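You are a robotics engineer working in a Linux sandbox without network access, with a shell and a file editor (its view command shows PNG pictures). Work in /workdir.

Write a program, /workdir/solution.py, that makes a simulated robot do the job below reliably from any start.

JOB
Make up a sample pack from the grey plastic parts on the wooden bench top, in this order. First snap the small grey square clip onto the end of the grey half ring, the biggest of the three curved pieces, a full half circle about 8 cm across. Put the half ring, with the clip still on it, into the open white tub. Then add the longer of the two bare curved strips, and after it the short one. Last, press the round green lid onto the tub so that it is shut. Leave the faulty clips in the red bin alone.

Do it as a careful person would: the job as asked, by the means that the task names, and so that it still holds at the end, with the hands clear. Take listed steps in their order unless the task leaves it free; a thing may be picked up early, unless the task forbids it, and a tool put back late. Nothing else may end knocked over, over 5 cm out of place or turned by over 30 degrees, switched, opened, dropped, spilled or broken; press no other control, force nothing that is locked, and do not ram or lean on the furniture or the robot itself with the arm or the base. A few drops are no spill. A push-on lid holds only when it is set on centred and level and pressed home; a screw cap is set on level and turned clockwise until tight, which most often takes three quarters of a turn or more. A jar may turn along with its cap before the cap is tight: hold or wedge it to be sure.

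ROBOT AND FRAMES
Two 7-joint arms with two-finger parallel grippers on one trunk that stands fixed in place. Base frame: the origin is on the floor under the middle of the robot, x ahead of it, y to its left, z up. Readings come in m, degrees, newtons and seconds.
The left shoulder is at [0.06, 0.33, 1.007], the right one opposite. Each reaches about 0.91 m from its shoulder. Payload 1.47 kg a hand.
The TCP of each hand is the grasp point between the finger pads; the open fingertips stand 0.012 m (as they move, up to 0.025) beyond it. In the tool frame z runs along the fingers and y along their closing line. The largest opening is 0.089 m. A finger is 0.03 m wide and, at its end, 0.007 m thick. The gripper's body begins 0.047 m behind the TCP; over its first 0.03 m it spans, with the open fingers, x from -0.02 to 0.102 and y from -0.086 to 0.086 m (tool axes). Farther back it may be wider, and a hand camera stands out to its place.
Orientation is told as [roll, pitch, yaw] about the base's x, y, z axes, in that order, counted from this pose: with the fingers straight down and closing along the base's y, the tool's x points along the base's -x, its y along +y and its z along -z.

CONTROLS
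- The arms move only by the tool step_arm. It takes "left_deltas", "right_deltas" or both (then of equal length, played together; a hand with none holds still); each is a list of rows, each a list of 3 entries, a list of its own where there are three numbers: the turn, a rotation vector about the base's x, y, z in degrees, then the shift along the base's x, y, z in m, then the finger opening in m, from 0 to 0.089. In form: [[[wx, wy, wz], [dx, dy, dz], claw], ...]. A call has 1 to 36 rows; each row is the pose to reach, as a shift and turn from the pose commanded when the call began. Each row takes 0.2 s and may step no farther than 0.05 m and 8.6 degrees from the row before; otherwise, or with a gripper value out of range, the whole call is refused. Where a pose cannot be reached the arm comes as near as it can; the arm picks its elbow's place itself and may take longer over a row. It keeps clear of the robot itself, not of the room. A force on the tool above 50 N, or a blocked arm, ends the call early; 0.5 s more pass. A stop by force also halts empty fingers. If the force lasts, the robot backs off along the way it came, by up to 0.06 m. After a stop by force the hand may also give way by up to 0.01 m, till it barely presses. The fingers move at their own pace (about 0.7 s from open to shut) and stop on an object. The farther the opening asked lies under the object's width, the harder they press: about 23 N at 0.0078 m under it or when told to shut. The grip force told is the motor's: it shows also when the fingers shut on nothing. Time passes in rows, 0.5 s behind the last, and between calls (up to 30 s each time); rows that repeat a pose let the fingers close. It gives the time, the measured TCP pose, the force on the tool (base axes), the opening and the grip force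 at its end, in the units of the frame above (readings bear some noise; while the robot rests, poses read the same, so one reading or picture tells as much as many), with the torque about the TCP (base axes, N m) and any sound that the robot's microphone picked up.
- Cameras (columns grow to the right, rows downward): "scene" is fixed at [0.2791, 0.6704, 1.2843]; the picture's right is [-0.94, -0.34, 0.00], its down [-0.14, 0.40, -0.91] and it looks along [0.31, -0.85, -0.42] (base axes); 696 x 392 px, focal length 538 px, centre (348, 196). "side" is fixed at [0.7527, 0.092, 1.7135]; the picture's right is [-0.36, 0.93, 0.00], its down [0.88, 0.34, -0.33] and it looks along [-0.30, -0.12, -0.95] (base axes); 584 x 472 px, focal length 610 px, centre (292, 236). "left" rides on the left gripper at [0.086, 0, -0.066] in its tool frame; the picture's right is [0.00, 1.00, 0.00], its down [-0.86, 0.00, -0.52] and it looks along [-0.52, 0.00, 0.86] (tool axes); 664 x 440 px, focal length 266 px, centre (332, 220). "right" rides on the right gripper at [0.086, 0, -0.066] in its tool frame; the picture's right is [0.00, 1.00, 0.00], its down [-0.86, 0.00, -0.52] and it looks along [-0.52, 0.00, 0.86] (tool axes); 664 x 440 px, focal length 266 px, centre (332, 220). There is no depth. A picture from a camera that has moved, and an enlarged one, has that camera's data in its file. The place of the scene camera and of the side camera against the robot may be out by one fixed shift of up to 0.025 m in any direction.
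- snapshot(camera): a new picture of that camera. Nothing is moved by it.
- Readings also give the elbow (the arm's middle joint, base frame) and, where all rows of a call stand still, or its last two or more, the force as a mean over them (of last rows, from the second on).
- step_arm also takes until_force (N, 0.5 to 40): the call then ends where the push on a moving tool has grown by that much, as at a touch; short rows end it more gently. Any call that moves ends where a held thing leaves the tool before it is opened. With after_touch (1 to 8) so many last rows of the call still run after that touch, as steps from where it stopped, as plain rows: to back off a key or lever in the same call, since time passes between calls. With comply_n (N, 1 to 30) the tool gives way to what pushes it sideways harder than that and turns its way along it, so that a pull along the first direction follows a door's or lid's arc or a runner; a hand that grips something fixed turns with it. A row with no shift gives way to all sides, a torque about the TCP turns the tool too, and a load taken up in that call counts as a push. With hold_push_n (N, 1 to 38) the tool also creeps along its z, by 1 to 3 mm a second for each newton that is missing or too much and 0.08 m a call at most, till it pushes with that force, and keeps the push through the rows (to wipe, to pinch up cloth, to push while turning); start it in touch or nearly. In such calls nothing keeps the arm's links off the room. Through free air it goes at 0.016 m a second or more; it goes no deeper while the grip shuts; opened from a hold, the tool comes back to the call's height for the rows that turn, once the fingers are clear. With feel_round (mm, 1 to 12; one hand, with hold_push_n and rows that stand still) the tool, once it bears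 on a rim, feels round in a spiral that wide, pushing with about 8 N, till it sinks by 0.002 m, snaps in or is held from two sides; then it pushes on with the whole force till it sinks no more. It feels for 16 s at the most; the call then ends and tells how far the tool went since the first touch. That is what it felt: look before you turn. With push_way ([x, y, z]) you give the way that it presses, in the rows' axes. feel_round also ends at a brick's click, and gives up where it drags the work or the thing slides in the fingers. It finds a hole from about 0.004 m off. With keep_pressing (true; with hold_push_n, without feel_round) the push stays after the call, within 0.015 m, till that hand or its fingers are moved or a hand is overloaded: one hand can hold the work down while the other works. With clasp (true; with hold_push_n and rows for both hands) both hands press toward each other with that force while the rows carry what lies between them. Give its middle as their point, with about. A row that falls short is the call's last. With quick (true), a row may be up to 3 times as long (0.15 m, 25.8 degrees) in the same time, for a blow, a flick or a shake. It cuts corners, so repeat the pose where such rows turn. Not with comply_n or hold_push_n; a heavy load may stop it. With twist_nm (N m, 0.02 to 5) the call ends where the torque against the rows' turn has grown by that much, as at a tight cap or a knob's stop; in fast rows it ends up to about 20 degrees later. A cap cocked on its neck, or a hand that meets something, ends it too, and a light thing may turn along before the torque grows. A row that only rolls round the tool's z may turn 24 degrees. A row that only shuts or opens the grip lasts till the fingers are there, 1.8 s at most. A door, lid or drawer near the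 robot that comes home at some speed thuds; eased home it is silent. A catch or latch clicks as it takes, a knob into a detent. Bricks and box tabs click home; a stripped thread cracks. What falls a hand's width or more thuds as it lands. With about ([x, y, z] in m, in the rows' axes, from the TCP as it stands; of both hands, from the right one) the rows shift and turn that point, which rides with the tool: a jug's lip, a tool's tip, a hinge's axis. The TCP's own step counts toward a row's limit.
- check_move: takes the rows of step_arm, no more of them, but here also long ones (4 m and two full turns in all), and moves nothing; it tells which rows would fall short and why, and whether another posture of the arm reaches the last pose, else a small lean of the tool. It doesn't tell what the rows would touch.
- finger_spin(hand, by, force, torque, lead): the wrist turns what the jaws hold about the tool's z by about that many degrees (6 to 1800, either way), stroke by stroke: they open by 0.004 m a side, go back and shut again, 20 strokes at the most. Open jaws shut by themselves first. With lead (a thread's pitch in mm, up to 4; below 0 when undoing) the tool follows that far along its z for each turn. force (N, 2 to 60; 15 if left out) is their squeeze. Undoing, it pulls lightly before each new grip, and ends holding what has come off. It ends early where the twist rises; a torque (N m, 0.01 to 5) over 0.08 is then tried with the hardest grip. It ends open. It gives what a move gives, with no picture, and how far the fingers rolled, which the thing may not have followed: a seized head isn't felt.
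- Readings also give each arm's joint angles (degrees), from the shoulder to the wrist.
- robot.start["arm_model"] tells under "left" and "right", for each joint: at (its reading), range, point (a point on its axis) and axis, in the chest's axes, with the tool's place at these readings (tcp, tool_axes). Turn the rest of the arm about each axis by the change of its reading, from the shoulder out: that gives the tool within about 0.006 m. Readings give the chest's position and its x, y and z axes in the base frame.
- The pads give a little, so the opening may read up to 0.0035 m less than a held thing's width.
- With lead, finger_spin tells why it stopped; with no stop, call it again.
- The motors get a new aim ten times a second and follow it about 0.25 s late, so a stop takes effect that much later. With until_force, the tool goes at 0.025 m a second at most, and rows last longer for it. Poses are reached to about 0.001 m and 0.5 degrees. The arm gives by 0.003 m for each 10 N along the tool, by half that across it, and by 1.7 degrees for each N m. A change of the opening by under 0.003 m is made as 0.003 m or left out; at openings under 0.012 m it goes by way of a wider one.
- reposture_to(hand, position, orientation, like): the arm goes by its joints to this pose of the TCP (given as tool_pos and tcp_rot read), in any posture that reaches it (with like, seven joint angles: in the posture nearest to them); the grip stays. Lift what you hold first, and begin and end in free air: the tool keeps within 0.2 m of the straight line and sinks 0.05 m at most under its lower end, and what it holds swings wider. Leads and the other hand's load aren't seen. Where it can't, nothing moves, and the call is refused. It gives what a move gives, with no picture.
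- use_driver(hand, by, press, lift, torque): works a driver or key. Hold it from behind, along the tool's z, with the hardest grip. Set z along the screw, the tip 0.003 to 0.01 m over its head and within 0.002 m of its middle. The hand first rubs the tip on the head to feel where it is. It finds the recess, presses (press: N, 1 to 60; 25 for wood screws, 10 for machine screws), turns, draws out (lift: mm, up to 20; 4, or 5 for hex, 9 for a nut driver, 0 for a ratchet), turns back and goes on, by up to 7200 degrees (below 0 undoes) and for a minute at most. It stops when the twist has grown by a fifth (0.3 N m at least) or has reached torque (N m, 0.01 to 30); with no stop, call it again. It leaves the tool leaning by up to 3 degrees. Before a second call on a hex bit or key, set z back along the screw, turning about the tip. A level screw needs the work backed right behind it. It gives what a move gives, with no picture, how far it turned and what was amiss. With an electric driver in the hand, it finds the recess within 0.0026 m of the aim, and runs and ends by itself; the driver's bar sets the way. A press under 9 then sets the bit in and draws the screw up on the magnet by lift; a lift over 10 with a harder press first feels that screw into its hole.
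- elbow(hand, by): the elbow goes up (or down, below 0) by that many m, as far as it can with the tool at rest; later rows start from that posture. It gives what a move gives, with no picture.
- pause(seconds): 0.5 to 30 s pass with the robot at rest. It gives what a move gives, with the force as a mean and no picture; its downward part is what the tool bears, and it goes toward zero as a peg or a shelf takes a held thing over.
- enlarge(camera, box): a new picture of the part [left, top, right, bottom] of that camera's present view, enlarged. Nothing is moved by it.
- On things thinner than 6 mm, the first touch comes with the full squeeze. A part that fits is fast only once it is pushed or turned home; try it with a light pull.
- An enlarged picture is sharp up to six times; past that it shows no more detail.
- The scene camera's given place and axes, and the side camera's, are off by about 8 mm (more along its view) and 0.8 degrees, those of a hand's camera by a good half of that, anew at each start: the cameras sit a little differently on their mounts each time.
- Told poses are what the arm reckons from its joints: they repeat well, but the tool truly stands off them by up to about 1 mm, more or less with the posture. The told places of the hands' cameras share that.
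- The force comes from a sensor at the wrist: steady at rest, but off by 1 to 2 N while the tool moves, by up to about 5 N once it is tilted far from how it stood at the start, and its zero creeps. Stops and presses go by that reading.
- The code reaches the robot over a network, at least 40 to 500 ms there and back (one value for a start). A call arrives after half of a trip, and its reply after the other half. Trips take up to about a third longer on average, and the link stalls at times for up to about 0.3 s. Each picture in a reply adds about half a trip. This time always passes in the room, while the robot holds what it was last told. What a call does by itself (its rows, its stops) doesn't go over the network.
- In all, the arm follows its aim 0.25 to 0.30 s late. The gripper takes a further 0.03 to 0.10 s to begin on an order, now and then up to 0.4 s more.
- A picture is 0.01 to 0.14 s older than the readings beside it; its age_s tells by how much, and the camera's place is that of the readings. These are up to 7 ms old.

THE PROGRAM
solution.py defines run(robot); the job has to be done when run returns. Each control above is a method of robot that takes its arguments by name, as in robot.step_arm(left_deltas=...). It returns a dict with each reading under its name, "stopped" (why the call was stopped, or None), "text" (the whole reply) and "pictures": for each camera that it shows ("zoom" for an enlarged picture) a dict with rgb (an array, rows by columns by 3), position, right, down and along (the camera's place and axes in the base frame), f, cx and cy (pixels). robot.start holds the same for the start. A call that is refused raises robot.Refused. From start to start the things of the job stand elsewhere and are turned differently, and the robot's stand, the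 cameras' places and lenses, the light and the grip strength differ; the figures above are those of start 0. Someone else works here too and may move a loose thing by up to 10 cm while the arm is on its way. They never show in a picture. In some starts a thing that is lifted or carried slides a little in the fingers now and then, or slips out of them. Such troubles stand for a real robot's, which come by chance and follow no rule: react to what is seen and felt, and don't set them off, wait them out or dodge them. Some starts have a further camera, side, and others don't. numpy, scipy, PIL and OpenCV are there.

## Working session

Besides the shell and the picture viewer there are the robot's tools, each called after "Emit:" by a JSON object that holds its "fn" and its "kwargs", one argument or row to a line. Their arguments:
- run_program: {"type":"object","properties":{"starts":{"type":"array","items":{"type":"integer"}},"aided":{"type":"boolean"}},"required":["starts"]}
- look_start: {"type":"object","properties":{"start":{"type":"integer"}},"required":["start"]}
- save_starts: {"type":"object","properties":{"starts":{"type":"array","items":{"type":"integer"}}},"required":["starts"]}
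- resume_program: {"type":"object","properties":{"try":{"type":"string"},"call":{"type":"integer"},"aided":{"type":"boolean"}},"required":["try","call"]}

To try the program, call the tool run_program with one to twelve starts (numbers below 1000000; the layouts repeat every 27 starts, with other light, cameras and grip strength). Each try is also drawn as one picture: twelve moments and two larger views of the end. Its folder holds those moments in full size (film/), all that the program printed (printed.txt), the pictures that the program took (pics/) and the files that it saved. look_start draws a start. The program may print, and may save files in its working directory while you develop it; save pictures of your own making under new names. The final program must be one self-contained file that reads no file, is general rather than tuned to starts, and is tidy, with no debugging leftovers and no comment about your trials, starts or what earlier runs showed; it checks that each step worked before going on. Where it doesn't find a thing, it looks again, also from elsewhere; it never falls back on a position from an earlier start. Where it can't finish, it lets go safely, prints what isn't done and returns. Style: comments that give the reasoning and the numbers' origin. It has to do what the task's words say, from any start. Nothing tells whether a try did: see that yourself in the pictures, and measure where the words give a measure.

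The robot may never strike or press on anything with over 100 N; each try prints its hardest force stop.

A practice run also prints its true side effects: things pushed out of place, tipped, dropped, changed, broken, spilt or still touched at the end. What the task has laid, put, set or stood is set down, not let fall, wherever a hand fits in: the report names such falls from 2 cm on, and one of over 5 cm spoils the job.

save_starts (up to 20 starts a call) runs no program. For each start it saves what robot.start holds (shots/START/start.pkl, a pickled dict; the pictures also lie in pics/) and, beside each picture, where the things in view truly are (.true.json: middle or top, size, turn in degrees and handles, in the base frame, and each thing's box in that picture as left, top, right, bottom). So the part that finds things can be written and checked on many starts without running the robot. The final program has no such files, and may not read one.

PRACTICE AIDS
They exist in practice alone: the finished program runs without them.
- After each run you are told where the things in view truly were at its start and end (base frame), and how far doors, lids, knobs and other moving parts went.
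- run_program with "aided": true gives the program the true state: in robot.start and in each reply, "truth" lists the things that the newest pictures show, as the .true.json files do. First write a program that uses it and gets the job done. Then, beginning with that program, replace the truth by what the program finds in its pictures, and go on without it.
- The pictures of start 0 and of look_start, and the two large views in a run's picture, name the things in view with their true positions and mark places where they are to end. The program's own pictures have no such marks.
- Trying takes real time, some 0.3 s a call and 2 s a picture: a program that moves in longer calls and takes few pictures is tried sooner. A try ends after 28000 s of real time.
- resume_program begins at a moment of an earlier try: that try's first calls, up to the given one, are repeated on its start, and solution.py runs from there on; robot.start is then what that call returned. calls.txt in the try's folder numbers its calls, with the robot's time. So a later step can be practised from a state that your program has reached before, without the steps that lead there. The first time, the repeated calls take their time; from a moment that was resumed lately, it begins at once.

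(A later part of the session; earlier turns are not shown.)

```bash
cd /workdir && cat src/40_find.py src/50_model.py
```

```text
# ---------------------------------------------------------------- finding things in wide views

def grown(mask, cells):
    return cv2.distanceTransform(np.uint8(~mask), cv2.DIST_L2, 5) <= cells


def shrunk(mask, cells):
    return ~grown(~mask, cells)


def grey_map(views, wood, grid, z):
    """How grey small things on bare wood look at height z, over all views that see past big things.

    Things amid something big, like the clips in the red bin, do not show in it.
    """
    points, mm = grid.points(z), 0.001 / grid.cell
    total, count = np.zeros(grid.shape, np.float32), np.zeros(grid.shape, np.float32)
    for view in views:
        bare = view.sample(woodness(view, wood[view.hand]), points) > 0.5
        big = grown(~grown(shrunk(bare, 3.0 * mm), 15.0 * mm), 16.0 * mm)
        warm = view.sample(shades(view), points)[..., 1]
        around = cv2.blur(warm * bare, (41, 41)) / (cv2.blur(np.float32(bare), (41, 41)) + 1e-3)
        # A near view shows a 1.4 mm edge much better than a far one.
        weight = ~big * np.float32(np.linalg.norm(points - view.camera.p, axis=-1) ** -4)
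        total += weight * np.clip((around - warm) / 0.3, 0.0, 1.0)
        count += weight
    return total / (count + 20.0)


def stencil(part):
    """Points that must look grey and points that must not, about the part's own middle."""
    if part is CLIP:
        return np.concatenate([circle(0.005, 8), np.zeros((1, 3))]), circle(0.014, 12)
    points, along, inward = part.stations(np.linspace(0.001 - part.TAIL, part.length - 0.001, 24))
    ends = part.stations([-part.TAIL - 0.006, part.length + 0.006])[0]
    off = np.concatenate([points[::3] + 0.007 * inward[::3], points[::3] - 0.007 * inward[::3], ends, ends])
    return points - part.middle, off - part.middle


def find_part(part, grey, grid, z):
    """The best place for a part in a grey map, and how well it fits there (about 1 at best)."""
    on, off = stencil(part)
    grey = np.minimum(cv2.GaussianBlur(grey, (0, 0), 0.8) / (0.8 if part is CLIP else 0.45), 1.0)
    spots = np.argwhere(grey > 0.5)
    spots = spots[::len(spots) // 3000 + 1]
    if not len(spots):
        return None, 0.0
    turns = [np.eye(3)] if part is CLIP else [turn(EZ, yaw) @ turn(EX, roll)
                                              for yaw in range(0, 360, 3) for roll in (0, 180)]
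    scores = []
    for R in turns:
        a, b = [sample(grey, (spots[:, None] + (q @ R.T)[:, :2] / grid.cell)[..., ::-1]) for q in (on, off)]
        scores.append(a.mean(1) - b.mean(1))
    k, i = np.unravel_index(np.argmax(scores), np.shape(scores))
    return Pose(grid.point(spots[i], z + part.HIGH / 2.0), turns[k]) * Pose(-part.middle), float(scores[k][i])


def coloured(thing, view, wood):
    """1 where a view has the colour of the tub or of the lid, reckoned from the wood's."""
    warm, green = np.moveaxis(shades(view)[..., 1:] - wood, -1, 0)
    if thing is TUB:
        return np.float32((np.abs(warm + 0.40) < 0.22) & (np.abs(green) < 0.12))
    return np.float32((green > 0.12) & (warm < -0.4) & (warm > -0.9 - green))


def find_round(thing, views, wood, spots):
    """The tub or the lid: in every view, its colour fills its outline and ends there."""
    masks = [np.dstack([coloured(thing, v, wood[v.hand]), np.ones(v.rgb.shape[:2], np.float32)])
             * past_fingers(v)[..., None] for v in views]
    # A coarse first sieve; glare can pale the middle, so it samples a circle well out from there.
    sieve = spots[:, None] + circle(0.8 * thing.foot, 8) + EZ * (0.2 * thing.LOW + 0.8 * thing.HIGH)
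    sieve = sum(v.sample(m, sieve).mean(1) for v, m in zip(views, masks))
    spots = spots[sieve[:, 0] > 0.6 * sieve[:, 1] + 0.05]
    if not len(spots):
        return None, 0.0
    inside, outside = np.zeros((2, len(spots), 2))
    for view, mask in zip(views, masks):
        points, out = thing.outline(view.camera.p - spots, 24)
        weight = np.linalg.norm(spots - view.camera.p, axis=1)[:, None] ** -2
        inside += weight * view.sample(mask, spots[:, None] + points - 0.005 * out).mean(1)
        outside += weight * view.sample(mask, spots[:, None] + points + 0.008 * out).mean(1)
    # The added 1 is the weight of a tenth of an outline seen from 0.3 m: a glimpse proves nothing.
    scores = inside[:, 0] / (inside[:, 1] + 1.0) - outside[:, 0] / (outside[:, 1] + 1e-6)
    return Pose(spots[scores.argmax()]), float(scores.max())


def sharpen(part, view, pose, wood):
    """Turns a rough pose of the ring or the clip into an exact one, with the right end foremost."""
    if part is RING:
        twins = [best_of([view], RING, twin, (4, 4, 0, 0, 0, 9), (0.5, 0.5, 1, 1, 1, 1), RING.frame(RING.halfway))
                 for twin in RING.twins(pose)]
        fits = [fit([view], RING, twin, [3, 3, 0.5, 2, 2, 3]) for twin in twins]
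        log('ring twins', [(round(f[1], 2), round(support(view, RING, f[0]), 3)) for f in fits])  #DEV
        pose, share = max(fits, key=lambda found: support(view, RING, found[0]))
    else:
        middle = Pose(CLIP.middle)
        pose = best_of([view], CLIP, pose, (3, 3, 0, 0, 0, 90), (0.33, 0.33, 1, 1, 1, 3), middle)
        if pose.inv()(view.camera.p)[0] < 0.0:
            pose = pose * middle * Pose(R=turn(EZ, 180.0)) * middle.inv()
        pose, share = fit([view], CLIP, pose, [2, 2, 0.5, 0.5, 0.5, 3])
        # Wood shows through the mouth, where the closed end shows grey.
        warm = view.sample(shades(view), pose([(-0.0008, y, -0.0006) for y in np.linspace(-0.003, 0.003, 7)]
                                              + [(x, 0.0, 0.0017) for x in np.linspace(-0.011, -0.003, 7)]))[:, 1]
        log('clip', share, warm[:7].mean() - warm[7:].mean(), wood[0] - warm[7:].mean(), pose.inv()(view.camera.p))  #DEV
        if warm[:7].mean() - warm[7:].mean() < 0.72 * (wood[0] - warm[7:].mean()):
            pose = pose * middle * Pose(R=turn(EZ, 180.0)) * middle.inv()
    if share < 0.5:
        raise Trouble(f"what lies there does not look like the {part.name}")
    return pose


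# ---------------------------------------------------------------- what stands where

SAFE = 0.095  # a hand this far over the bench clears the tub, the bins and the stamp (0.078 m)


class Bench:
    """The bench top as a set of views showed it: its outline, its obstacles, the job's things."""

    def __init__(self, z, wood, views, things):
        self.z, self.wood, self.grid = z, wood, Grid(*AHEAD, 0.003)
        # A ray that ends on bare wood is free all along, so each view cuts the obstacles down.
        high = np.full(self.grid.shape, SAFE - 0.01, np.float32)
        for view in views:
            bare = cv2.erode(woodness(view, wood[view.hand]), None)
            for h in np.arange(0.0, SAFE - 0.01, 0.01):
                high[(view.sample(bare, self.grid.points(z + h)) > 0.5) & (high > h)] = h
        self.inland = self.behind_edge(views)
        self.fixed = cv2.morphologyEx(high * (self.inland > 0.01), cv2.MORPH_OPEN, np.ones((3, 3), np.uint8))
        self.place = self.find(things, views, AHEAD)
        # The job's things will move, so they are kept apart from the rest.
        for thing, pose in self.place.items():
            self.fixed[self.covered(thing, pose, self.grid, 0.012)] = 0.0

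    def behind_edge(self, views):
        """How far each cell lies behind the front edge, where most views begin to show wood.

        A robust line is fitted, because the wooden shelf below shows past a part of the edge.
        """
        points = self.grid.points(self.z)
        bare = shrunk(sum(v.sample(woodness(v, self.wood[v.hand]), points) for v in views)
                      > 0.7 * sum(v.sample(past_fingers(v), points) for v in views) + 0.3, 1)
        columns = np.flatnonzero(bare.any(0))
        if len(columns) < 50:
            raise Trouble("no wooden bench top is to be seen")
        slope, front = siegelslopes(bare.argmax(0)[columns], columns)
        i, j = np.indices(self.grid.shape)
        return np.float32((i - front - slope * j) * self.grid.cell)

    @staticmethod
    def covered(thing, pose, grid, margin=0.0):
        mask = np.zeros(grid.shape, np.uint8)
        for pixel in grid.pixels(pose(thing.posts)):
            cv2.circle(mask, np.int32(pixel.round()), round((thing.POST + margin) / grid.cell), 1, -1)
        return mask > 0

    def find(self, things, views, area):
        """Poses of those things that the views show in an area; big strips go before small ones."""
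        found, grid = {}, Grid(*area, 0.001)
        if any(not isinstance(thing, Round) for thing in things):
            grey = grey_map(views, self.wood, grid, self.z + 0.005)
            grey *= self.at(self.inland, grid.points(self.z)) > 0.0
        for thing in things:
            if isinstance(thing, Round):
                spots = Grid(*area, 0.003).points(self.z)
                pose, score = find_round(thing, views, self.wood, spots[self.at(self.inland, spots) > 0.01])
                # A far tub has the pale wall behind half of its outline and scores only 0.5.
                if score > (0.33 if thing is TUB else 0.6):
                    # The tub's outside mirrors the wood, so colour alone can be 20 mm out.
                    pose = best_of(views, thing, pose, (22, 22, 0, 0, 0, 0), (1.1,) * 6)
                    found[thing] = fit(views, thing, pose, [5, 5, 0.1, 0.01, 0.01, 0.01])[0]
            else:
                pose, score = find_part(thing, grey, grid, self.z)
                if score > 0.68:  # the right part scores over 0.85, a smaller one up to 0.6
                    found[thing] = pose
                    grey[self.covered(thing, pose, grid, 0.003)] = 0.0
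            log('find', thing.name, score, ps(found[thing]) if thing in found else None)  #DEV
        return found

    def at(self, image, points):
        return sample(image, self.grid.pixels(points))

    def middle(self, thing):
        if thing not in self.place:
            raise Trouble(f"the {thing.name} is not to be seen")
        return self.place[thing](thing.middle)

    def heights(self, *without):
        high = self.fixed.copy()
        for thing, pose in self.place.items():
            if thing not in without:
                high = np.maximum(high, self.covered(thing, pose, self.grid) * np.float32(thing.HIGH))
        return high

    def room(self, *without):
        """A function that tells how far, sideways, points are from whatever reaches their height."""
        high, step = self.heights(*without), 0.005
        free = np.array([cv2.distanceTransform(np.uint8(high <= max(h - 0.003, 0.0)), cv2.DIST_L2, 5)
                         for h in np.arange(0.0, SAFE + step, step)])
        free = np.minimum(free * self.grid.cell, 0.2)

        def distance(points):
            cells = np.concatenate([(points[..., 2:] - self.z) // step,
                                    self.grid.pixels(points)[..., ::-1].round()], -1)
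            return free[tuple(np.moveaxis(np.clip(cells, 0, np.array(free.shape) - 1).astype(int), -1, 0))]

        return distance

    def spots(self, radius, *without):
        """Places on the bench with this much bare wood round them, 0.02 m apart."""
        spots = self.grid.points(self.z)[::7, ::7].reshape(-1, 3)
        return spots[np.minimum(self.room(*without)(spots), self.at(self.inland, spots)) > radius]
```

```bash
cd /workdir && cat src/60_grips.py src/70_worker.py
```

```text
# ---------------------------------------------------------------- grips

PAD = 0.016                                         # half the width of a finger pad
OPEN = {RING: 0.020, LONG: 0.022, SHORT: 0.022, CLIP: 0.026, TUB: 0.030}  # 6 mm and more to spare
CRADLE = 0.050                                      # the opening to push the tub or the lid with
RELEASE = 0.013                                     # the fingers go straight to no smaller opening
# The ring is held 38 degrees from its tail: far enough to leave the clip's hand room, and at an
# angle that turns much of the push along the tail into a push against a pad.
RING_GRIP = RING.frame(RING.radius * np.radians(38.0))
# The clip with its mouth at the tail's tip, in the ring's frame: its slots face outward.
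MATE = Pose([RING.TAIL, 0.0, 0.0], np.column_stack([-EX, -EZ, -EY]))
RING_AND_CLIP = np.concatenate([RING.posts + EZ * RING.HIGH / 2.0, RING.posts - EZ * RING.HIGH / 2.0,
                                corners(((-0.001, -0.0022, -0.0073), (0.0145, 0.0022, 0.0073)))])


def pinch(spot, yaw, pitch=0.0):
    """Pads on the bench at a spot; leaning, they touch it with one corner, near that spot."""
    R = downward(yaw, pitch)
    return Pose(spot - R @ [np.clip(pitch / 30.0, -0.7, 0.7) * PAD, 0.0, TIP]
                + EZ * (1.0 - min(abs(pitch) / 30.0, 0.7)) * PAD * np.sin(np.radians(abs(pitch))), R)


def proper_grips(part, pose, z):
    """The upright grips from which the job can go on, with the camera on the end that matters."""
    if part is CLIP:
        # 18 mm behind the mouth, the pads hold the side rails and leave 2 mm of the mouth free.
        at, ways = pose * Pose([-0.018, 0.0, 0.0]), (180.0,)
    else:
        # Flat pads on a curve close 2.1 mm inside it: half the bulge over their width.
        at = pose * (RING_GRIP if part is RING else part.frame(part.halfway)) * Pose([0.0, 0.0021, 0.0])
        ways = (180.0,) if part is RING else (0.0, 180.0)
    return [pinch(np.append(at.p[:2], z), heading(at.R[:, 0]) + way) for way in ways]


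def rough_grips(part, pose, z):
    """Any grips, leaning too, that will do to move a part that lies too far off or hemmed in."""
    if part is CLIP:
        frames = [pose * Pose(CLIP.middle, turn(EZ, yaw)) for yaw in (0.0, 90.0)]
    else:
        frames = [pose * part.frame(part.halfway + s * part.length) * Pose([0.0, 0.001, 0.0])
                  for s in (0.0, -0.15, 0.15, -0.3, 0.3)]
    return [pinch(np.append(at.p[:2], z), heading(at.R[:, 0]) + way, pitch)
            for at in frames for way in (0.0, 180.0) for pitch in (0.0, -15.0, 15.0, -30.0, 30.0)]


def wall_grip(foot, yaw, side, lean):
    """A pinch on the tub's wall with the fingers leaning toward yaw, for a long reach.

    The pads follow the wall's slope of 5.3 degrees and take its upper 20 mm, evenly about its middle.
    """
    out = level(yaw + 90.0 * side)
    return Pose(foot + 0.048 * out - 0.0076 * level(yaw) + EZ * (TUB.HIGH + 0.010),
                turn(np.cross(EZ, out), 5.3) @ downward(yaw + 180.0, -lean))


def cradle(thing, foot, way, lean):
    """Fingertips CRADLE apart and just over the bench, touching a round thing to push it along way.

    Two points of touch keep it from wandering off the line, and from turning.
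    """
    R = downward(way + 180.0, -lean)
    height = 0.003 + 2.0 * PAD * np.sin(np.radians(lean))  # of the pads' leading corners
    radius = LID.top if thing is LID else np.interp(height, (0.0, TUB.HIGH), (TUB.foot, TUB.top))
    touch = foot - np.sqrt(radius ** 2 - CRADLE ** 2 / 4.0) * level(way) + EZ * height
    return Pose(touch - R @ [PAD, 0.0, TIP - 0.002], R)


def clasp(foot, out, flip):
    """The backs of shut fingers against the lid's edge on one side; it is too wide for one hand.

    Leaning out by 12 degrees keeps the two wrists apart. The fingers' backs lie 5 mm from their middle.
    """
    R = turn(np.cross(EZ, out), 12.0) @ downward(heading(out) + 90.0 * flip)
    return Pose(foot + (LID.top + 0.005) * out + EZ * 0.002 - TIP * R[:, 2], R)


def deepest(load):
    """The tool's pose, from the tub's foot, that brings a load (points, tool frame) lowest in it.

    The finger links are wider than the tub. Leaning lets one of them sink in beside the load,
    and brings the ring's free end down on the floor.
    """
    best = (np.inf, None)
    offsets = np.stack(np.meshgrid(np.arange(-6, 7), np.arange(-6, 7), 0), -1).reshape(-1, 3) * 0.0015
    for roll in np.arange(-21.0, 22.0, 3.0):
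        R = turn(EX, roll) @ DOWN
        points = np.concatenate([load, hand_points(RELEASE)]) @ R.T
        centre, _ = cv2.minEnclosingCircle(np.float32(points[:len(load), :2] * 1000.0))
        shifts = offsets - np.append(centre, 0.0) / 1000.0
        out = np.linalg.norm(points[:, :2] + shifts[:, None, :2], axis=-1) + 0.0025  # margin to the wall
        floor = np.interp(out, (TUB.foot - 0.001, TUB.top - 0.001), (0.003, TUB.HIGH))
        shifts[:, 2] = (floor - points[:, 2]).max(1)
        cost = shifts[:, 2] + points[:len(load), 2].mean() + 0.05 * np.linalg.norm(offsets, axis=1)
        cost += abs(roll) * 1e-4  # 10 degrees of lean must gain a millimetre
        best = min(best, (cost.min(), Pose(shifts[cost.argmin()], R)), key=lambda pair: pair[0])
    return best[1]


def about(point, yaw):
    """A turn about the upright through a point."""
    return Pose(point, turn(EZ, yaw)) * Pose(-point)


def best(options):
    """Of tuples that begin with a score, the one with the highest."""
    return max(options, key=lambda option: option[0], default=(-1.0, None))


# ---------------------------------------------------------------- moving, looking, taking

# Where the hands go to look over the bench: x, y (to the hand's own side), height, yaw, pitch.
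# Turning and leaning between the pictures is what lets them show how the cameras are mounted.
SWEEP = ((0.60, 0.20, 0.17, 15, 0), (0.60, 0.15, 0.15, 90, 0),
         (0.55, 0.20, 0.16, 165, -25), (0.56, 0.20, 0.15, 50, -25))
FARTHER = ((0.52, 0.42, 0.18, 60, 0), (0.62, 0.26, 0.15, 150, -25), (0.68, 0.14, 0.16, 150, -25),
           (0.50, 0.17, 0.25, 90, 0))


class Worker:
    """The two hands at the bench, with what they know of it."""

    def __init__(self, robot):
        self.rig = Rig(robot)
        self.z = self.wood = self.bench = None
        self.loose = [RING, LONG, SHORT, CLIP, TUB, LID]  # what is neither packed nor fixed on yet
        self.held = self.rig.held

    def raised(self, hand, pose):
        """The pose raised, if need be, till the hand and its load clear everything on the bench."""
        points = hand_points(RELEASE)
        if hand in self.held:
            thing, grip = self.held[hand]
            points = np.concatenate([points, grip(thing.posts)])
        return pose.shifted(EZ * max(self.z + SAFE - pose(points)[:, 2].min(), 0.0))

    def above(self, hand, pose):
        """The raised pose, drawn in a little if out of reach: a straight arm may fold the wrong way."""
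        pose, arm = self.raised(hand, pose), self.rig.arm[hand]
        return pose.shifted(np.clip(0.006 - arm.spare(pose), 0.0, 0.04) * level(heading(arm.shoulder - pose.p)))

    def rise(self, *hands):
        goals = {h: self.above(h, self.rig.pose(h)) for h in hands}
        goals = {h: goal for h, goal in goals.items() if not goal.near(self.rig.pose(h), 0.008, 1.0)}
        if goals:
            self.rig.move(goals, step=0.02)

    def fly(self, hand, goal):
        """Up, across, and down only as long as nothing is touched."""
        if not self.rig.pose(hand).near(goal, 0.02, 10.0):
            self.rise(hand)
            self.rig.travel(hand, self.above(hand, goal))
        if not self.rig.pose(hand).near(goal, 0.002, 1.0) and not self.rig.go(hand, goal, until_force=5.0):
            raise Trouble("something is in the hand's way")

    def park(self, hand):
        """Takes a hand out of the other's way; a loaded one waits over bare wood, not over the floor."""
        goal = Pose([0.42, 0.42 * SIDE[hand], self.z + 0.22], downward(90.0 * SIDE[hand]))
        if hand in self.held:
            spots, room = self.bench.spots(0.02), self.bench.room()
            spots = spots[np.abs(spots[:, 1] - 0.25 * SIDE[hand]) < 0.03]
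            bare = np.minimum(room(spots), self.bench.at(self.bench.inland, spots) - 0.03)
            poses = [self.raised(hand, Pose(spot, goal.R)) for spot in spots]
            goal = best([(min(b, 3.0 * self.ease(hand, pose)), pose) for b, pose in zip(bare, poses)]
                        + [(-1.0, goal)])[1]
        if not self.rig.pose(hand).near(goal, 0.05, 20.0):
            self.fly(hand, goal)
        # Left alone, an arm's elbow drifts outward till its shoulder joints reach their stops.
        if hand not in self.held and abs(self.rig.joints(hand)[2]) > 45.0:
            self.rig.unwind(hand, goal)

    def ease(self, hand, pose):
        return min(self.rig.arm[hand].ease(pose), self.rig.arm[hand].ease(self.raised(hand, pose)) + 0.015)

    def free(self):
        return [h for h in HANDS if h not in self.held]

    def nearer(self, thing):
        """The free hand whose shoulder is nearer to a thing."""
        point = self.bench.middle(thing)
        return min(self.free(), key=lambda h: np.linalg.norm(point - self.rig.arm[h].shoulder))

    # ------------------------------------------------------------ looking

    def sweep(self, stands):
        views = []
        self.rig.claw = dict.fromkeys(HANDS, WIDE)
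        for x, y, height, yaw, pitch in stands:
            goals = {h: Pose([x, y * SIDE[h], self.z + height], downward(yaw * SIDE[h], pitch)) for h in HANDS}
            self.rig.move(goals)
            views += [self.rig.look(h) for h in HANDS]
        return views

    def feel_bench(self, views):
        """The bench's height by touch, one hand after the other.

        Each goes down a line of sight that ends amid bare wood: nothing can be in its way there,
        however high the bench is.
        """
        rig, heights = self.rig, []
        rig.claw = dict.fromkeys(HANDS, 0.0)
        for view in views:
            hand, eye = view.hand, view.camera.p
            aims = Grid((0.50, -0.26), (0.68, 0.26), 0.003).points(eye[2] - 0.35)
            bare = view.sample(woodness(view, self.wood[hand]), aims) > 0.5
            room = cv2.distanceTransform(np.pad(np.uint8(bare), 1), cv2.DIST_L2, 5)[1:-1, 1:-1]
            ray = (aims.reshape(-1, 3)[np.argmax(room * (aims[..., 1] * SIDE[hand] > 0.0))] - eye) / 0.35
            high, low = [pinch(eye + drop * ray, 45.0 * SIDE[hand])
                         for drop in (eye[2] - heights[0] - 0.03 if heights else 0.12, 0.5)]
            rig.go(hand, high)
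            if not rig.go(hand, low, step=0.002, until_force=3.0):
                rig.rest()
                heights.append(rig.pose(hand).p[2] - TIP)
            rig.shift(hand, EZ * 0.12)
            rig.go(hand, view.tool)
        log('touch', heights)  #DEV
        if not heights:
            raise Trouble("the bench top cannot be felt")
        return float(np.mean(heights) if np.ptp(heights) < 0.003 else min(heights))

    def survey(self):
        """Looks over the whole bench; the first time, also finds its height and the cameras' mounts."""
        rig, first = self.rig, self.z is None
        rig.claw = dict.fromkeys(HANDS, WIDE)
        for hand in HANDS:
            if not first:
                self.park(hand)
        for hand in HANDS:
            ready = Pose([0.45, 0.17 * SIDE[hand], rig.arm[hand].shoulder[2] + 0.12], downward(20.0 * SIDE[hand]))
            rig.travel(hand, ready)
            if abs(rig.joints(hand)[2]) > 25.0:
                rig.unwind(hand, ready)
        high = [rig.look(h) for h in HANDS]
        if first:
            self.wood = {v.hand: wood_colour([v]) for v in high}
            self.z = self.feel_bench(high)
        views = self.sweep(SWEEP)
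        if first:
            self.wood = {h: wood_colour([v for v in views if v.hand == h]) for h in HANDS}
            rig.mount = calibrate(views, self.wood, self.z)
            for view in high:
                view.remount(rig.mount[view.hand])
        self.bench = Bench(self.z, self.wood, views + high, self.loose)
        if len(self.bench.place) < len(self.loose):
            self.bench = Bench(self.z, self.wood, views + high + self.sweep(FARTHER), self.loose)

    def vantage(self, hand, point):
        """An easy pose, turned little from the present one, that has a point in view before the fingers."""
        arm, options = self.rig.arm[hand], []
        sight = Pose(self.rig.mount[hand].p, turn(EY, -20.0))
        for yaw, lean in itertools.product(range(0, 360, 15), (0.0, 10.0, 20.0, 30.0, 45.0)):
            R = turn(np.cross(point - arm.shoulder, EZ), lean) @ downward(yaw)
            pose, ray = Pose(point - R @ sight.p, R), R @ sight.R[:, 2]
            pose = pose.shifted(ray * (self.raised(hand, pose).p[2] - pose.p[2]) / ray[2])
            cost = np.linalg.norm(rotvec(R @ self.rig.pose(hand).R.T)) * 1e-5 + (1.0 + ray[2]) * 0.15
            options.append((min(arm.ease(pose), 0.004) * 10.0 - cost, pose))
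        return best(options)[1]

    def examine(self, hand, thing, stand=None):
        """Looks at a thing from above and notes where it is now; it may have been moved."""
        for _ in range(3):
            was = self.bench.middle(thing)
            self.park(OTHER[hand])
            self.fly(hand, self.above(hand, stand) if stand else self.vantage(hand, was + EZ * thing.HIGH / 2.0))
            view = self.rig.look(hand)
            found = self.bench.find([thing], [view], (was - 0.17, was + 0.17))
            if not found and not stand:
                raise Trouble(f"the {thing.name} is no longer where it was")
            self.bench.place.update(found)
            if found and np.linalg.norm(self.bench.middle(thing) - was) < 0.02:
                if thing in (RING, CLIP):
                    zoomed = self.rig.zoom(hand, was, 6.0 if thing is CLIP else 2.5)
                    self.bench.place[thing] = sharpen(thing, zoomed, found[thing], self.wood[hand])
                return view
            stand = None
        raise Trouble(f"the {thing.name} does not stay in one place")

    # ------------------------------------------------------------ taking and setting down

    def rate(self, hand, pose, opening, room):
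        """The least margin, in reach, wrist roll or room round the hand; below 0 the pose is out."""
        return min(self.ease(hand, pose), room(pose(hand_points(opening))).min() - 0.004, 0.02)

    def take(self, hand, thing, grip):
        """Goes down on a thing from above and shuts the fingers on it."""
        rig = self.rig
        rig.claw[hand] = OPEN[thing]
        self.fly(hand, grip.shifted(EZ * 0.010))
        rig.go(hand, grip.shifted(-EZ * (0.0 if thing is TUB else 0.003)), step=0.002, until_force=3.0)
        if rig.pose(hand).p[2] > grip.p[2] + 0.003:
            raise Trouble(f"the fingers did not get down beside the {thing.name}")
        rig.grip(hand, 0.0)
        self.held[hand] = (thing, grip.inv() * self.bench.place.pop(thing))
        rig.check_holds()

    def set_down(self, hand, goal):
        """Lowers what a hand holds from above a pose till it stands, lets go and rises."""
        rig = self.rig
        thing, grip = self.held[hand]
        if rig.go(hand, goal.shifted(EZ * 0.008), until_force=3.0):
            rig.go(hand, goal.shifted(-EZ * 0.008), step=0.002, until_force=2.5)
        rig.grip(hand, OPEN[thing])
        self.bench.place[thing] = Pose(np.append(rig.pose(hand).p[:2], goal.p[2]), goal.R) * grip
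        del self.held[hand]
        self.rise(hand)

    def lay_aside(self, hand, hands=HANDS, carried=None):
        """A move that brings a part to open wood where one of hands can grip it properly; its margin."""
        part, pose, grip = carried
        room, middle = self.bench.room(part), pose(part.middle)
        spots = self.bench.spots(0.02 + np.linalg.norm(part.posts - part.middle, axis=1).max(), part)
        spots = spots[np.argsort(np.linalg.norm(spots - self.rig.arm[hands[0]].shoulder, axis=1).clip(0.62)
                                 + 0.3 * np.linalg.norm(spots - middle, axis=1) - room(spots).clip(0, 0.07))]
        moves = [Pose((spot - middle) * (1, 1, 0)) * about(middle, yaw)
                 for spot in spots[:24:2] for yaw in (0, 45, -45, 90, -90, 135, -135, 180)]
        return best((min(self.rate(hand, move * grip, OPEN[part], room) + 0.01,
                         max(self.rate(h, g, OPEN[part], room) for h in hands
                             for g in proper_grips(part, move * pose, self.z))) - 1e-5 * k, move)
                    for k, move in enumerate(moves))

    def bring_near(self, part, hands):
        """Moves a part that cannot be gripped properly where it lies to where one of hands can."""
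        room, pose = self.bench.room(part), self.bench.place[part]
        margin, carrier, grip = best((self.rate(h, g, OPEN[part], room) - 0.03 * (1.0 + g.R[2, 2]), h, g)
                                     for h in self.free() for g in rough_grips(part, pose, self.z))
        gain, move = self.lay_aside(carrier, hands, (part, pose, grip))
        log('bring_near', part.name, carrier, margin, gain)  #DEV
        if min(margin, gain) < -0.008:
            raise Trouble(f"the {part.name} lies where the fingers cannot get at it")
        self.park(OTHER[carrier])
        self.take(carrier, part, grip)
        self.rise(carrier)
        self.rig.travel(carrier, self.above(carrier, move * grip))
        self.set_down(carrier, move * grip)

    def best_grip(self, part, hands):
        self.bench.middle(part)
        room = self.bench.room(part)
        return best((self.rate(h, g, OPEN[part], room) + 1e-3 * self.rig.arm[h].ease(g), h, g)
                    for h in hands for g in proper_grips(part, self.bench.place[part], self.z))

    def line_up(self, part, hands):
        """Ends above a proper grip on a part, as it has just been seen; gives the hand and the grip."""
        for _ in range(7):
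            margin, hand, grip = self.best_grip(part, hands)
            self.rig.claw[hand] = WIDE if part is RING else OPEN[part]
            if margin < 0.0:
                self.examine(self.nearer(part), part)
                if self.best_grip(part, hands)[0] < 0.0:
                    self.bring_near(part, hands)
                continue
            self.examine(hand, part, grip)
            margin, taker, fresh = self.best_grip(part, hands)
            if margin < 0.0 or taker != hand or not fresh.near(grip, 0.025, 50.0):
                continue
            if part is not CLIP:
                return hand, fresh
            # Only from low down does the camera see into the mouth.
            self.fly(hand, fresh.shifted(EZ * 0.012))
            view = self.rig.zoom(hand, self.bench.middle(CLIP))
            self.bench.place[CLIP] = sharpen(CLIP, view, self.bench.place[CLIP], self.wood[hand])
            grip = self.best_grip(part, [hand])[2]
            if grip.near(fresh, 0.005, 10.0):
                return hand, grip
        raise Trouble(f"no grip on the {part.name} was found")

    def fetch(self, part, hands):
        """Picks a part up with one of these hands, and tells with which."""
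        hand, grip = self.line_up(part, hands)
        self.take(hand, part, grip)
        self.rise(hand)
        return hand

    def let_go(self):
        """Sets down whatever is still held and lifts both hands clear."""
        for hand, (thing, grip) in list(self.held.items()):
            tool = self.rig.pose(hand)
            if thing is TUB:
                self.set_down(hand, tool.shifted(EZ * (self.z - (tool * grip).p[2])))
                continue
            self.park(OTHER[hand])
            self.rise(hand)
            # Level again as it lay, and about as turned as it is now.
            lying = turn(EZ, heading((tool * grip).R[:, 0])) @ turn(EX, 90.0 - 90.0 * np.sign((tool * grip).R[2, 2]))
            pose = Pose(np.append(tool.p[:2], self.z + thing.HIGH / 2.0), lying)
            goal = self.lay_aside(hand, [hand], (thing, pose, pose * grip.inv()))[1] * pose * grip.inv()
            self.rig.travel(hand, self.above(hand, goal))
            self.set_down(hand, goal)
        self.rise(*HANDS)

    # ------------------------------------------------------------ sliding the tub or the lid

    def push_plan(self, thing, start, end, room):
        """The best way to slide a thing along a straight line: its margin, the hand, its first pose."""
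        path, way = np.linspace(start, end, 12), heading(end - start)
        clear = min(room(path).min() - thing.top, self.bench.at(self.bench.inland, path).min() - thing.foot)
        # Leaning fingers pass under the lid's rim and push the tub low down, where it cannot tip.
        poses = [cradle(thing, start, way, lean) for lean in ((0.0,) if thing is LID else (20.0, 30.0, 40.0))]
        return best((min(clear, *[self.rate(hand, pose.shifted(d), CRADLE, room) + 0.004
                                  for d in (-0.025 * level(way), (end - start) / 2.0, end - start)]), hand, pose)
                    for pose in poses for hand in HANDS)

    def slide(self, thing, end):
        """Slides a thing to within 15 mm of a spot, by way of another if no straight push will do."""
        rig = self.rig
        for _ in range(6):
            start, room, goal = self.bench.middle(thing), self.bench.room(thing), end
            if np.linalg.norm((end - start)[:2]) < 0.015:
                return
            margin, hand, pose = self.push_plan(thing, start, end, room)
            if margin < 0.0:
                vias = self.bench.spots(thing.top + 0.01, thing)[::3]
                legs = np.linalg.norm(vias - start, axis=1), np.linalg.norm(vias - end, axis=1)
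                vias = vias[np.argsort(sum(legs) + (np.minimum(*legs) < 0.03))[:40]]
                goal = best([(margin, end)] + [(min(self.push_plan(thing, start, via, room)[0],
                                                    self.push_plan(thing, via, end, room)[0], 0.005), via)
                                               for via in vias])[1]
                margin, hand, pose = self.push_plan(thing, start, goal, room)
            log('slide', thing.name, hand, margin, start, goal)  #DEV
            if margin < -0.01:
                raise Trouble(f"there is no way to slide the {thing.name}")
            back = 0.025 * unit((start - goal) * (1, 1, 0))
            rig.claw[hand] = CRADLE
            self.examine(hand, thing, pose.shifted(back))
            if np.linalg.norm(self.bench.middle(thing) - start) > 0.008:
                continue
            self.fly(hand, pose.shifted(back))
            rig.go(hand, pose.shifted((goal - start) * (1, 1, 0)), step=0.005, until_force=8.0)
            self.bench.place[thing] = Pose(start + (rig.pose(hand).p - pose.p) * (1, 1, 0))
            rig.shift(hand, back, step=0.01)
            self.examine(hand, thing, rig.pose(hand))
        raise Trouble(f"the {thing.name} did not get to its place")
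```

```bash
cd /workdir && sed -n 1,300p src/80_job.py
```

```text
# ---------------------------------------------------------------- the job

class Job(Worker):
    def __init__(self, robot):
        super().__init__(robot)
        self.home = None  # where the tub stood, as long as it is away from there
        self.shut = False

    # ------------------------------------------------------------ the tub

    def tub_margins(self, spots):
        """How well the tub would stand at each spot: in reach of both hands, and in nobody's way."""
        bench = self.bench
        margins = [bench.room(TUB)(spots) - TUB.top - 0.012, bench.at(bench.inland, spots) - TUB.foot - 0.02]
        margins += [[self.rig.arm[h].spare(pinch(spot + EZ * 0.1, 0.0)) + 0.01 for spot in spots] for h in HANDS]
        for part in (RING, CLIP, LONG, SHORT):
            if part in bench.place:
                poses = RING.twins(bench.place[part]) if part is RING else [bench.place[part]]
                points = np.concatenate([proper_grips(part, pose, self.z)[0](hand_points(OPEN[part]))
                                         for pose in poses])
                points = points[points[:, 2] < self.z + TUB.HIGH + 0.005, :2]
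                margins.append(np.linalg.norm(spots[:, None, :2] - points, axis=-1).min(1) - TUB.top - 0.01)
        return np.min(margins, 0)

    def tub_spot(self):
        """A spot for the tub near its own place, where the lid can be put on and it can be slid back."""
        foot, room = self.bench.middle(TUB), self.bench.room(*self.bench.place)
        home = foot if self.home is None else self.home
        spots = self.bench.spots(TUB.top, TUB)
        margins = np.minimum(self.tub_margins(spots), 0.012) - 0.03 * np.linalg.norm(spots - home, axis=1)
        options = []
        for k in np.argsort(-margins)[:25]:
            lid = self.clasp_plan(spots[k])[0] if LID in self.bench.place else 0.0
            back = self.push_plan(COVERED, spots[k], home, room)[0] if np.linalg.norm(spots[k] - home) > 0.02 else 0.01
            options.append((margins[k] + 0.3 * np.clip(lid - 0.01, -0.03, 0.0)
                            + 0.3 * np.clip(back - 0.01, -0.03, 0.0), spots[k], lid, back))
        log('spot', *best(options))  #DEV
        return best(options)[1]

    def way_round(self, start, end):
        """A point to go by, and how high to lift, to carry the tub low past what stands between."""
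        high = cv2.dilate(self.bench.heights(TUB), np.ones((5, 5), np.uint8))
        vias = np.concatenate([[(start + end) / 2.0], self.bench.spots(TUB.top, TUB)])
        lifts, lengths = np.zeros((2, len(vias)))
        for a, b in ((start, vias), (vias, end)):
            length = np.linalg.norm(b - a, axis=1)
            ahead = (b - a) / np.maximum(length, 1e-6)[:, None]
            for share, angle in itertools.product(np.linspace(0.0, 1.0, 30), range(-80, 81, 20)):
                front = a + share * (b - a) + TUB.top * ahead @ turn(EZ, angle)
                lifts = np.maximum(lifts, self.bench.at(high, front))
            lengths += length
        k = np.argmin(lengths + 5.0 * lifts)
        return vias[k], lifts[k] + 0.015

    def tub_stands_well(self):
        return self.tub_margins(self.bench.middle(TUB)[None])[0] > -0.006

    def move_tub(self):
        """Carries the open tub, by a pinch on its wall, to where both hands can work at it."""
        rig = self.rig
        self.examine(self.nearer(TUB), TUB)
        foot, spot = self.bench.middle(TUB), self.tub_spot()
        if np.linalg.norm(spot - foot) < 0.015:
            return
        room = self.bench.room(TUB)
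        options = []
        for hand, lean, swivel, side in itertools.product(self.free(), (35, 45, 55), range(-30, 31, 15), (-1, 1)):
            grip = wall_grip(foot, heading(foot - rig.arm[hand].shoulder) + swivel, side, lean)
            margin = min(self.rate(hand, pose, OPEN[TUB], room) for pose in (grip, grip.shifted(spot - foot)))
            options.append((min(margin, 0.012) - 2e-5 * abs(swivel) - 1e-4 * (lean - 35), hand, grip))
        margin, hand, grip = best(options)
        if margin < -0.008:
            raise Trouble("the tub is out of reach")
        via, lift = self.way_round(foot, spot)
        log('carry', hand, margin, via, lift, np.degrees(np.arccos(-grip.R[2, 2])))  #DEV
        self.park(OTHER[hand])
        self.take(hand, TUB, grip)
        if self.home is None:
            self.home = foot
        for point in (foot, via, spot):
            if not rig.go(hand, grip.shifted(point - foot + EZ * lift), step=0.02):
                raise Trouble("the tub met something on its way")
        self.set_down(hand, grip.shifted(spot - foot))

    # ------------------------------------------------------------ snapping the clip on

    def measure_in_hand(self, hand):
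        """Finds how the ring or the clip sits in the fingers, where it may have slid."""
        part, grip = self.held[hand]
        tool = self.rig.pose(hand)
        if part is RING:
            view, until = self.rig.zoom(hand, (tool * grip)([0.005, 0.0, 0.0]), 4.0), 0.004
            # It can slide along its curve, up or down, and turn about the closing line.
            pose = best_of([view], RING, view.tool * grip, (0, 0, 7, 0, 12, 10), (1, 1, 0.5, 1, 3, 0.7),
                           Pose(RING.centre, RING_GRIP.R), until)
            pose, share = fit([view], RING, pose, [1, 1, 1, 1, 3, 2], until)
        else:
            view = self.rig.zoom(hand, (tool * grip)(CLIP.middle), 5.0)
            # Along the line of sight only its size tells, so coarse steps will do that way.
            eye = (view.tool * grip).inv()(view.camera.p) - CLIP.middle
            pivot = Pose(CLIP.middle, turn(EY, np.degrees(np.arctan2(eye[0], eye[2]))))
            pose = best_of([view], CLIP, view.tool * grip, (7, 0.6, 6, 0, 12, 0), (0.25, 0.3, 2, 1, 4, 1), pivot)
            pose, share = fit([view], CLIP, pose, [3, 1, 3, 0.7, 5, 0.7])
        log('in hand', part.name, share, ps(grip.inv() * view.tool.inv() * pose))  #DEV
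        if share < 0.6:
            raise Trouble(f"the {part.name} does not sit well in the fingers")
        self.held[hand] = (part, view.tool.inv() * pose)
        return pose

    def junction(self, ring_hand):
        """Where to hold the ring so that the hands meet in a V, with bare wood behind the tail."""
        hands = (ring_hand, OTHER[ring_hand])
        mounts = (self.held[hands[0]][1].inv(), MATE * self.held[hands[1]][1].inv())
        room, options = self.bench.room(), []
        for x, y, swivel in itertools.product(np.arange(0.52, 0.72, 0.03), np.arange(-0.12, 0.13, 0.03),
                                              range(-40, 41, 10)):
            across = level(90.0 * SIDE[ring_hand] + swivel)
            inward, up = unit(across - EZ), unit(across + EZ) * -np.sign(mounts[0].R[2, 2])
            ring = Pose([x, y, self.z + 0.085], np.column_stack([np.cross(inward, up), inward, up]))
            # Well in from the edge, so that a part that slips lands on the bench.
            margins = [room(ring(RING.posts)).min() - 0.02, 0.15 * self.bench.at(self.bench.inland, ring.p[None])[0]]
            for hand, mount in zip(hands, mounts):
                tool = ring * mount
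                ray = ring.p - (tool * self.rig.mount[hand]).p
                behind = ring.p + np.linspace(0.0, -0.085 / ray[2], 8)[:, None] * ray
                margins += [self.ease(hand, tool), room(tool(hand_points(RELEASE)[::3])).min() - 0.02,
                            max(min(room(behind).min(), self.bench.at(self.bench.inland, behind[-1:])[0]), 0.002)]
            options.append((min(*margins, 0.018) - 2e-5 * abs(swivel) - 0.01 * abs(y), ring))
        margin, ring = best(options)
        log('junction', margin, ps(ring))  #DEV
        if margin < -0.01:
            raise Trouble("the hands have no room to meet")
        return ring

    def sight_tail(self, ring_hand):
        """The clip's pose at the tail's tip, as the clip's own camera sees the tail from two places.

        Measured so, the two arms' errors against each other drop out.
        """
        hand, views = OTHER[ring_hand], []
        ring = self.measure_in_hand(ring_hand)
        self.fly(hand, ring * MATE * Pose([-0.06, 0.0, 0.0]) * self.held[hand][1].inv())
        self.measure_in_hand(hand)
        for gap in (0.06, 0.008):
            self.rig.go(hand, ring * MATE * Pose([-gap, 0.0, 0.0]) * self.held[hand][1].inv(), step=0.02)
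            views.append(self.rig.zoom(hand, ring([0.008, 0.0, 0.0])))
        seen = best_of(views, RING, ring, (4, 4, 4, 0, 0, 0), (0.33,) * 6, until=-0.002)
        seen = fit(views, RING, seen, [3, 3, 3, 0.5, 3, 0.5], -0.002)[0]
        # The arm's own errors set the two views up to 0.5 mm apart; sideways, the last one decides.
        seen = best_of(views[1:], RING, seen, (0, 0, 1, 0, 0, 0), (0.05,) * 6, until=-0.002)
        seen, share = fit(views[1:], RING, seen, [0.3, 0.3, 3, 0.5, 3, 0.1], -0.002)
        log('tail', share, ps(ring.inv() * seen))  #DEV
        if share < 0.5:
            raise Trouble("the half ring's end is not to be seen")
        return seen * MATE

    def press_home(self, hand, way, pushes, spoilt):
        """Presses along way, harder and harder, till something snaps; tells whether it did."""
        rig = self.rig
        for push in pushes:
            rig.call("step_arm", **{hand + "_deltas": [[[0, 0, 0], [0, 0, 0], 0.0]] * 8},
                     hold_push_n=push, push_way=way.tolist())
            if rig.heard_snap():
                return True
            if spoilt():
                return False
        # The robot holds 38 N at most, and the tightest fits take 45: 2.5 mm more make up for that.
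        rig.shift(hand, 0.0025 * way, step=0.001, hold=3)
        return rig.heard_snap()

    def push_on(self, ring_hand, aim):
        """Slides the clip over the tail and presses it home; true if it snapped and holds."""
        rig, hand = self.rig, OTHER[ring_hand]
        mount, way, up = self.held[hand][1].inv(), aim.R[:, 0], aim.R[:, 2]
        rig.settle(hand, aim * Pose([-0.003, 0.0, 0.0]) * mount)
        rig.rest()
        rig.heard_snap()
        idle, ring_at = rig.force(hand), rig.pose(ring_hand).p

        def depth():
            log('  at', ((aim.inv() * rig.pose(hand) * mount.inv()).p * 1e3 - aim.R.T @ (rig.pose(ring_hand).p - ring_at) * 1e3).round(1), ((rig.force(hand) - idle) @ aim.R).round(1))  #DEV
            return ((rig.pose(hand) * mount.inv()).p - aim.p - rig.pose(ring_hand).p + ring_at) @ way

        def relax():
            for _ in range(3):
                load = rig.force(hand) - idle
                if np.linalg.norm(load) < 1.2:
                    break
                rig.shift(hand, load * 0.0007, step=0.002, hold=3)  # the two arms give 0.8 mm a newton

        def holds():
            """The weakest fit takes 5 N to pull off, so 2 N try it without harm."""
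            home = depth()
            for _ in range(8):
                rig.shift(hand, -0.0012 * way, hold=3)
                if depth() < home - 0.004:
                    break
                if (rig.force(hand) - idle) @ way > 2.0:
                    rig.shift(hand, 0.0012 * way)
                    return True
            return False

        # The mouth is 0.5 mm wider than the tail, less than the arms' play. If the tail butts
        # against it, the clip rubs to and fro under the 3 N that are left, till the tail drops in.
        # The arms' give swallows the first 2 mm of each stroke.
        rig.go(hand, aim * Pose([0.003, 0.0, 0.0]) * mount, step=0.0007, hold=2)
        strokes = [(0.003, 0.0), (-0.006, 0.0), (0.007, 0.001), (-0.008, 0.0), (0.009, 0.001), (-0.010, 0.0)]
        while depth() < 0.0015:
            if not strokes:
                return False
            rig.shift(hand, aim.R[:, 1:] @ strokes.pop(0), step=0.0007, hold=2)
        relax()
        # The clip's floor begins 3.5 mm in, with an edge that stops the tail unless it runs along
        # the slotted plate.
        for lean in (0.003, 0.005):
            rig.shift(hand, -lean * up, step=0.001, hold=2)
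            depth()  #DEV
            rig.shift(hand, 0.008 * way, step=0.001, until_force=6.0)
            if depth() > 0.006:
                break
        else:
            return False
        rig.shift(hand, 0.002 * up, step=0.001)
        # Deeper than the clip is long, something must be sliding in the fingers.
        snapped = self.press_home(hand, way, (8, 11, 14, 17, 20, 24, 28, 33, 38), lambda: depth() > 0.017)
        if snapped:
            self.loose.remove(CLIP)
        relax()
        if snapped and not holds():
            self.loose.append(CLIP)
        return CLIP not in self.loose

    def snap_clip(self):
        rig = self.rig
        ring_hand = "left" if self.bench.middle(RING)[1] > self.bench.middle(CLIP)[1] else "right"
        hand = OTHER[ring_hand]
        if min(np.linalg.norm(self.bench.middle(TUB) - self.bench.middle(part)) for part in (RING, CLIP)) < 0.15:
            if not self.tub_stands_well():
                self.move_tub()
        # While both hands are still free, either can bring the ring to where its own hand reaches.
        if self.best_grip(RING, [ring_hand])[0] < 0.0:
            self.line_up(RING, [ring_hand])
        self.fetch(CLIP, [hand])
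        self.fetch(RING, [ring_hand])
        self.fly(ring_hand, self.junction(ring_hand) * self.held[ring_hand][1].inv())
        # The mouth is open on the side away from the slotted plate, so the aim leans that way.
        for offset in (0.0008, 0.0, 0.0015):
            aim = self.sight_tail(ring_hand) * Pose([0.0, 0.0, offset])
            if self.push_on(ring_hand, aim):
                del self.held[hand]
                rig.grip(hand, OPEN[CLIP])
                rig.shift(hand, 0.05 * aim.R[:, 2], step=0.01)
                return
            rig.shift(hand, -0.025 * aim.R[:, 0], step=0.005)
            rig.shift(hand, -0.05 * aim.R[:, 0])
        raise Trouble("the clip did not snap on")

    # ------------------------------------------------------------ packing

    def over_tub(self, hand, deep):
        """The easiest of the poses round the tub's axis that are like deep."""
        foot, now, room = self.bench.middle(TUB), self.rig.pose(hand), self.bench.room(TUB)
        poses = [Pose(foot, turn(EZ, yaw)) * deep for yaw in range(0, 360, 10)]
        return best((self.rate(hand, pose, RELEASE, room) - 2e-5 * np.linalg.norm(rotvec(pose.R @ now.R.T)), pose)
                    for pose in poses)

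    def pack(self, part):
        rig = self.rig
        if not self.tub_stands_well():
            self.move_tub()
        hand = next((h for h in self.held if self.held[h][0] is part), None) or self.fetch(part, HANDS)
        deep = deepest(self.held[hand][1](RING_AND_CLIP if part is RING else part.posts))
        for _ in range(4):
            margin, goal = self.over_tub(hand, deep)
            log('deep', ps(deep), margin)  #DEV
            if margin < -0.005:
                self.move_tub()
                continue
            was = self.bench.middle(TUB)
            self.examine(hand, TUB, goal)
            goal = goal.shifted(self.bench.middle(TUB) - was)
            if np.linalg.norm(self.bench.middle(TUB) - was) < 0.02:
                break
        else:
            raise Trouble("the tub is out of reach")
        rig.travel(hand, self.above(hand, goal))
        # No deeper than planned: opening there, the fingers' links would wedge in the tub's mouth.
        rig.go(hand, goal, until_force=3.0)
        log('short by', rig.pose(hand).p - goal.p)  #DEV
        if rig.pose(hand).p[2] > goal.p[2] + 0.016:
            raise Trouble(f"the {part.name} did not go down into the tub")
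        grip = self.held.pop(hand)[1]
        rig.grip(hand, RELEASE)
        self.rise(hand)
        rig.grip(hand, 0.0)
        if rig.opening(hand) > 0.001:
            self.held[hand] = (part, grip)
            raise Trouble(f"the {part.name} did not leave the fingers")
```

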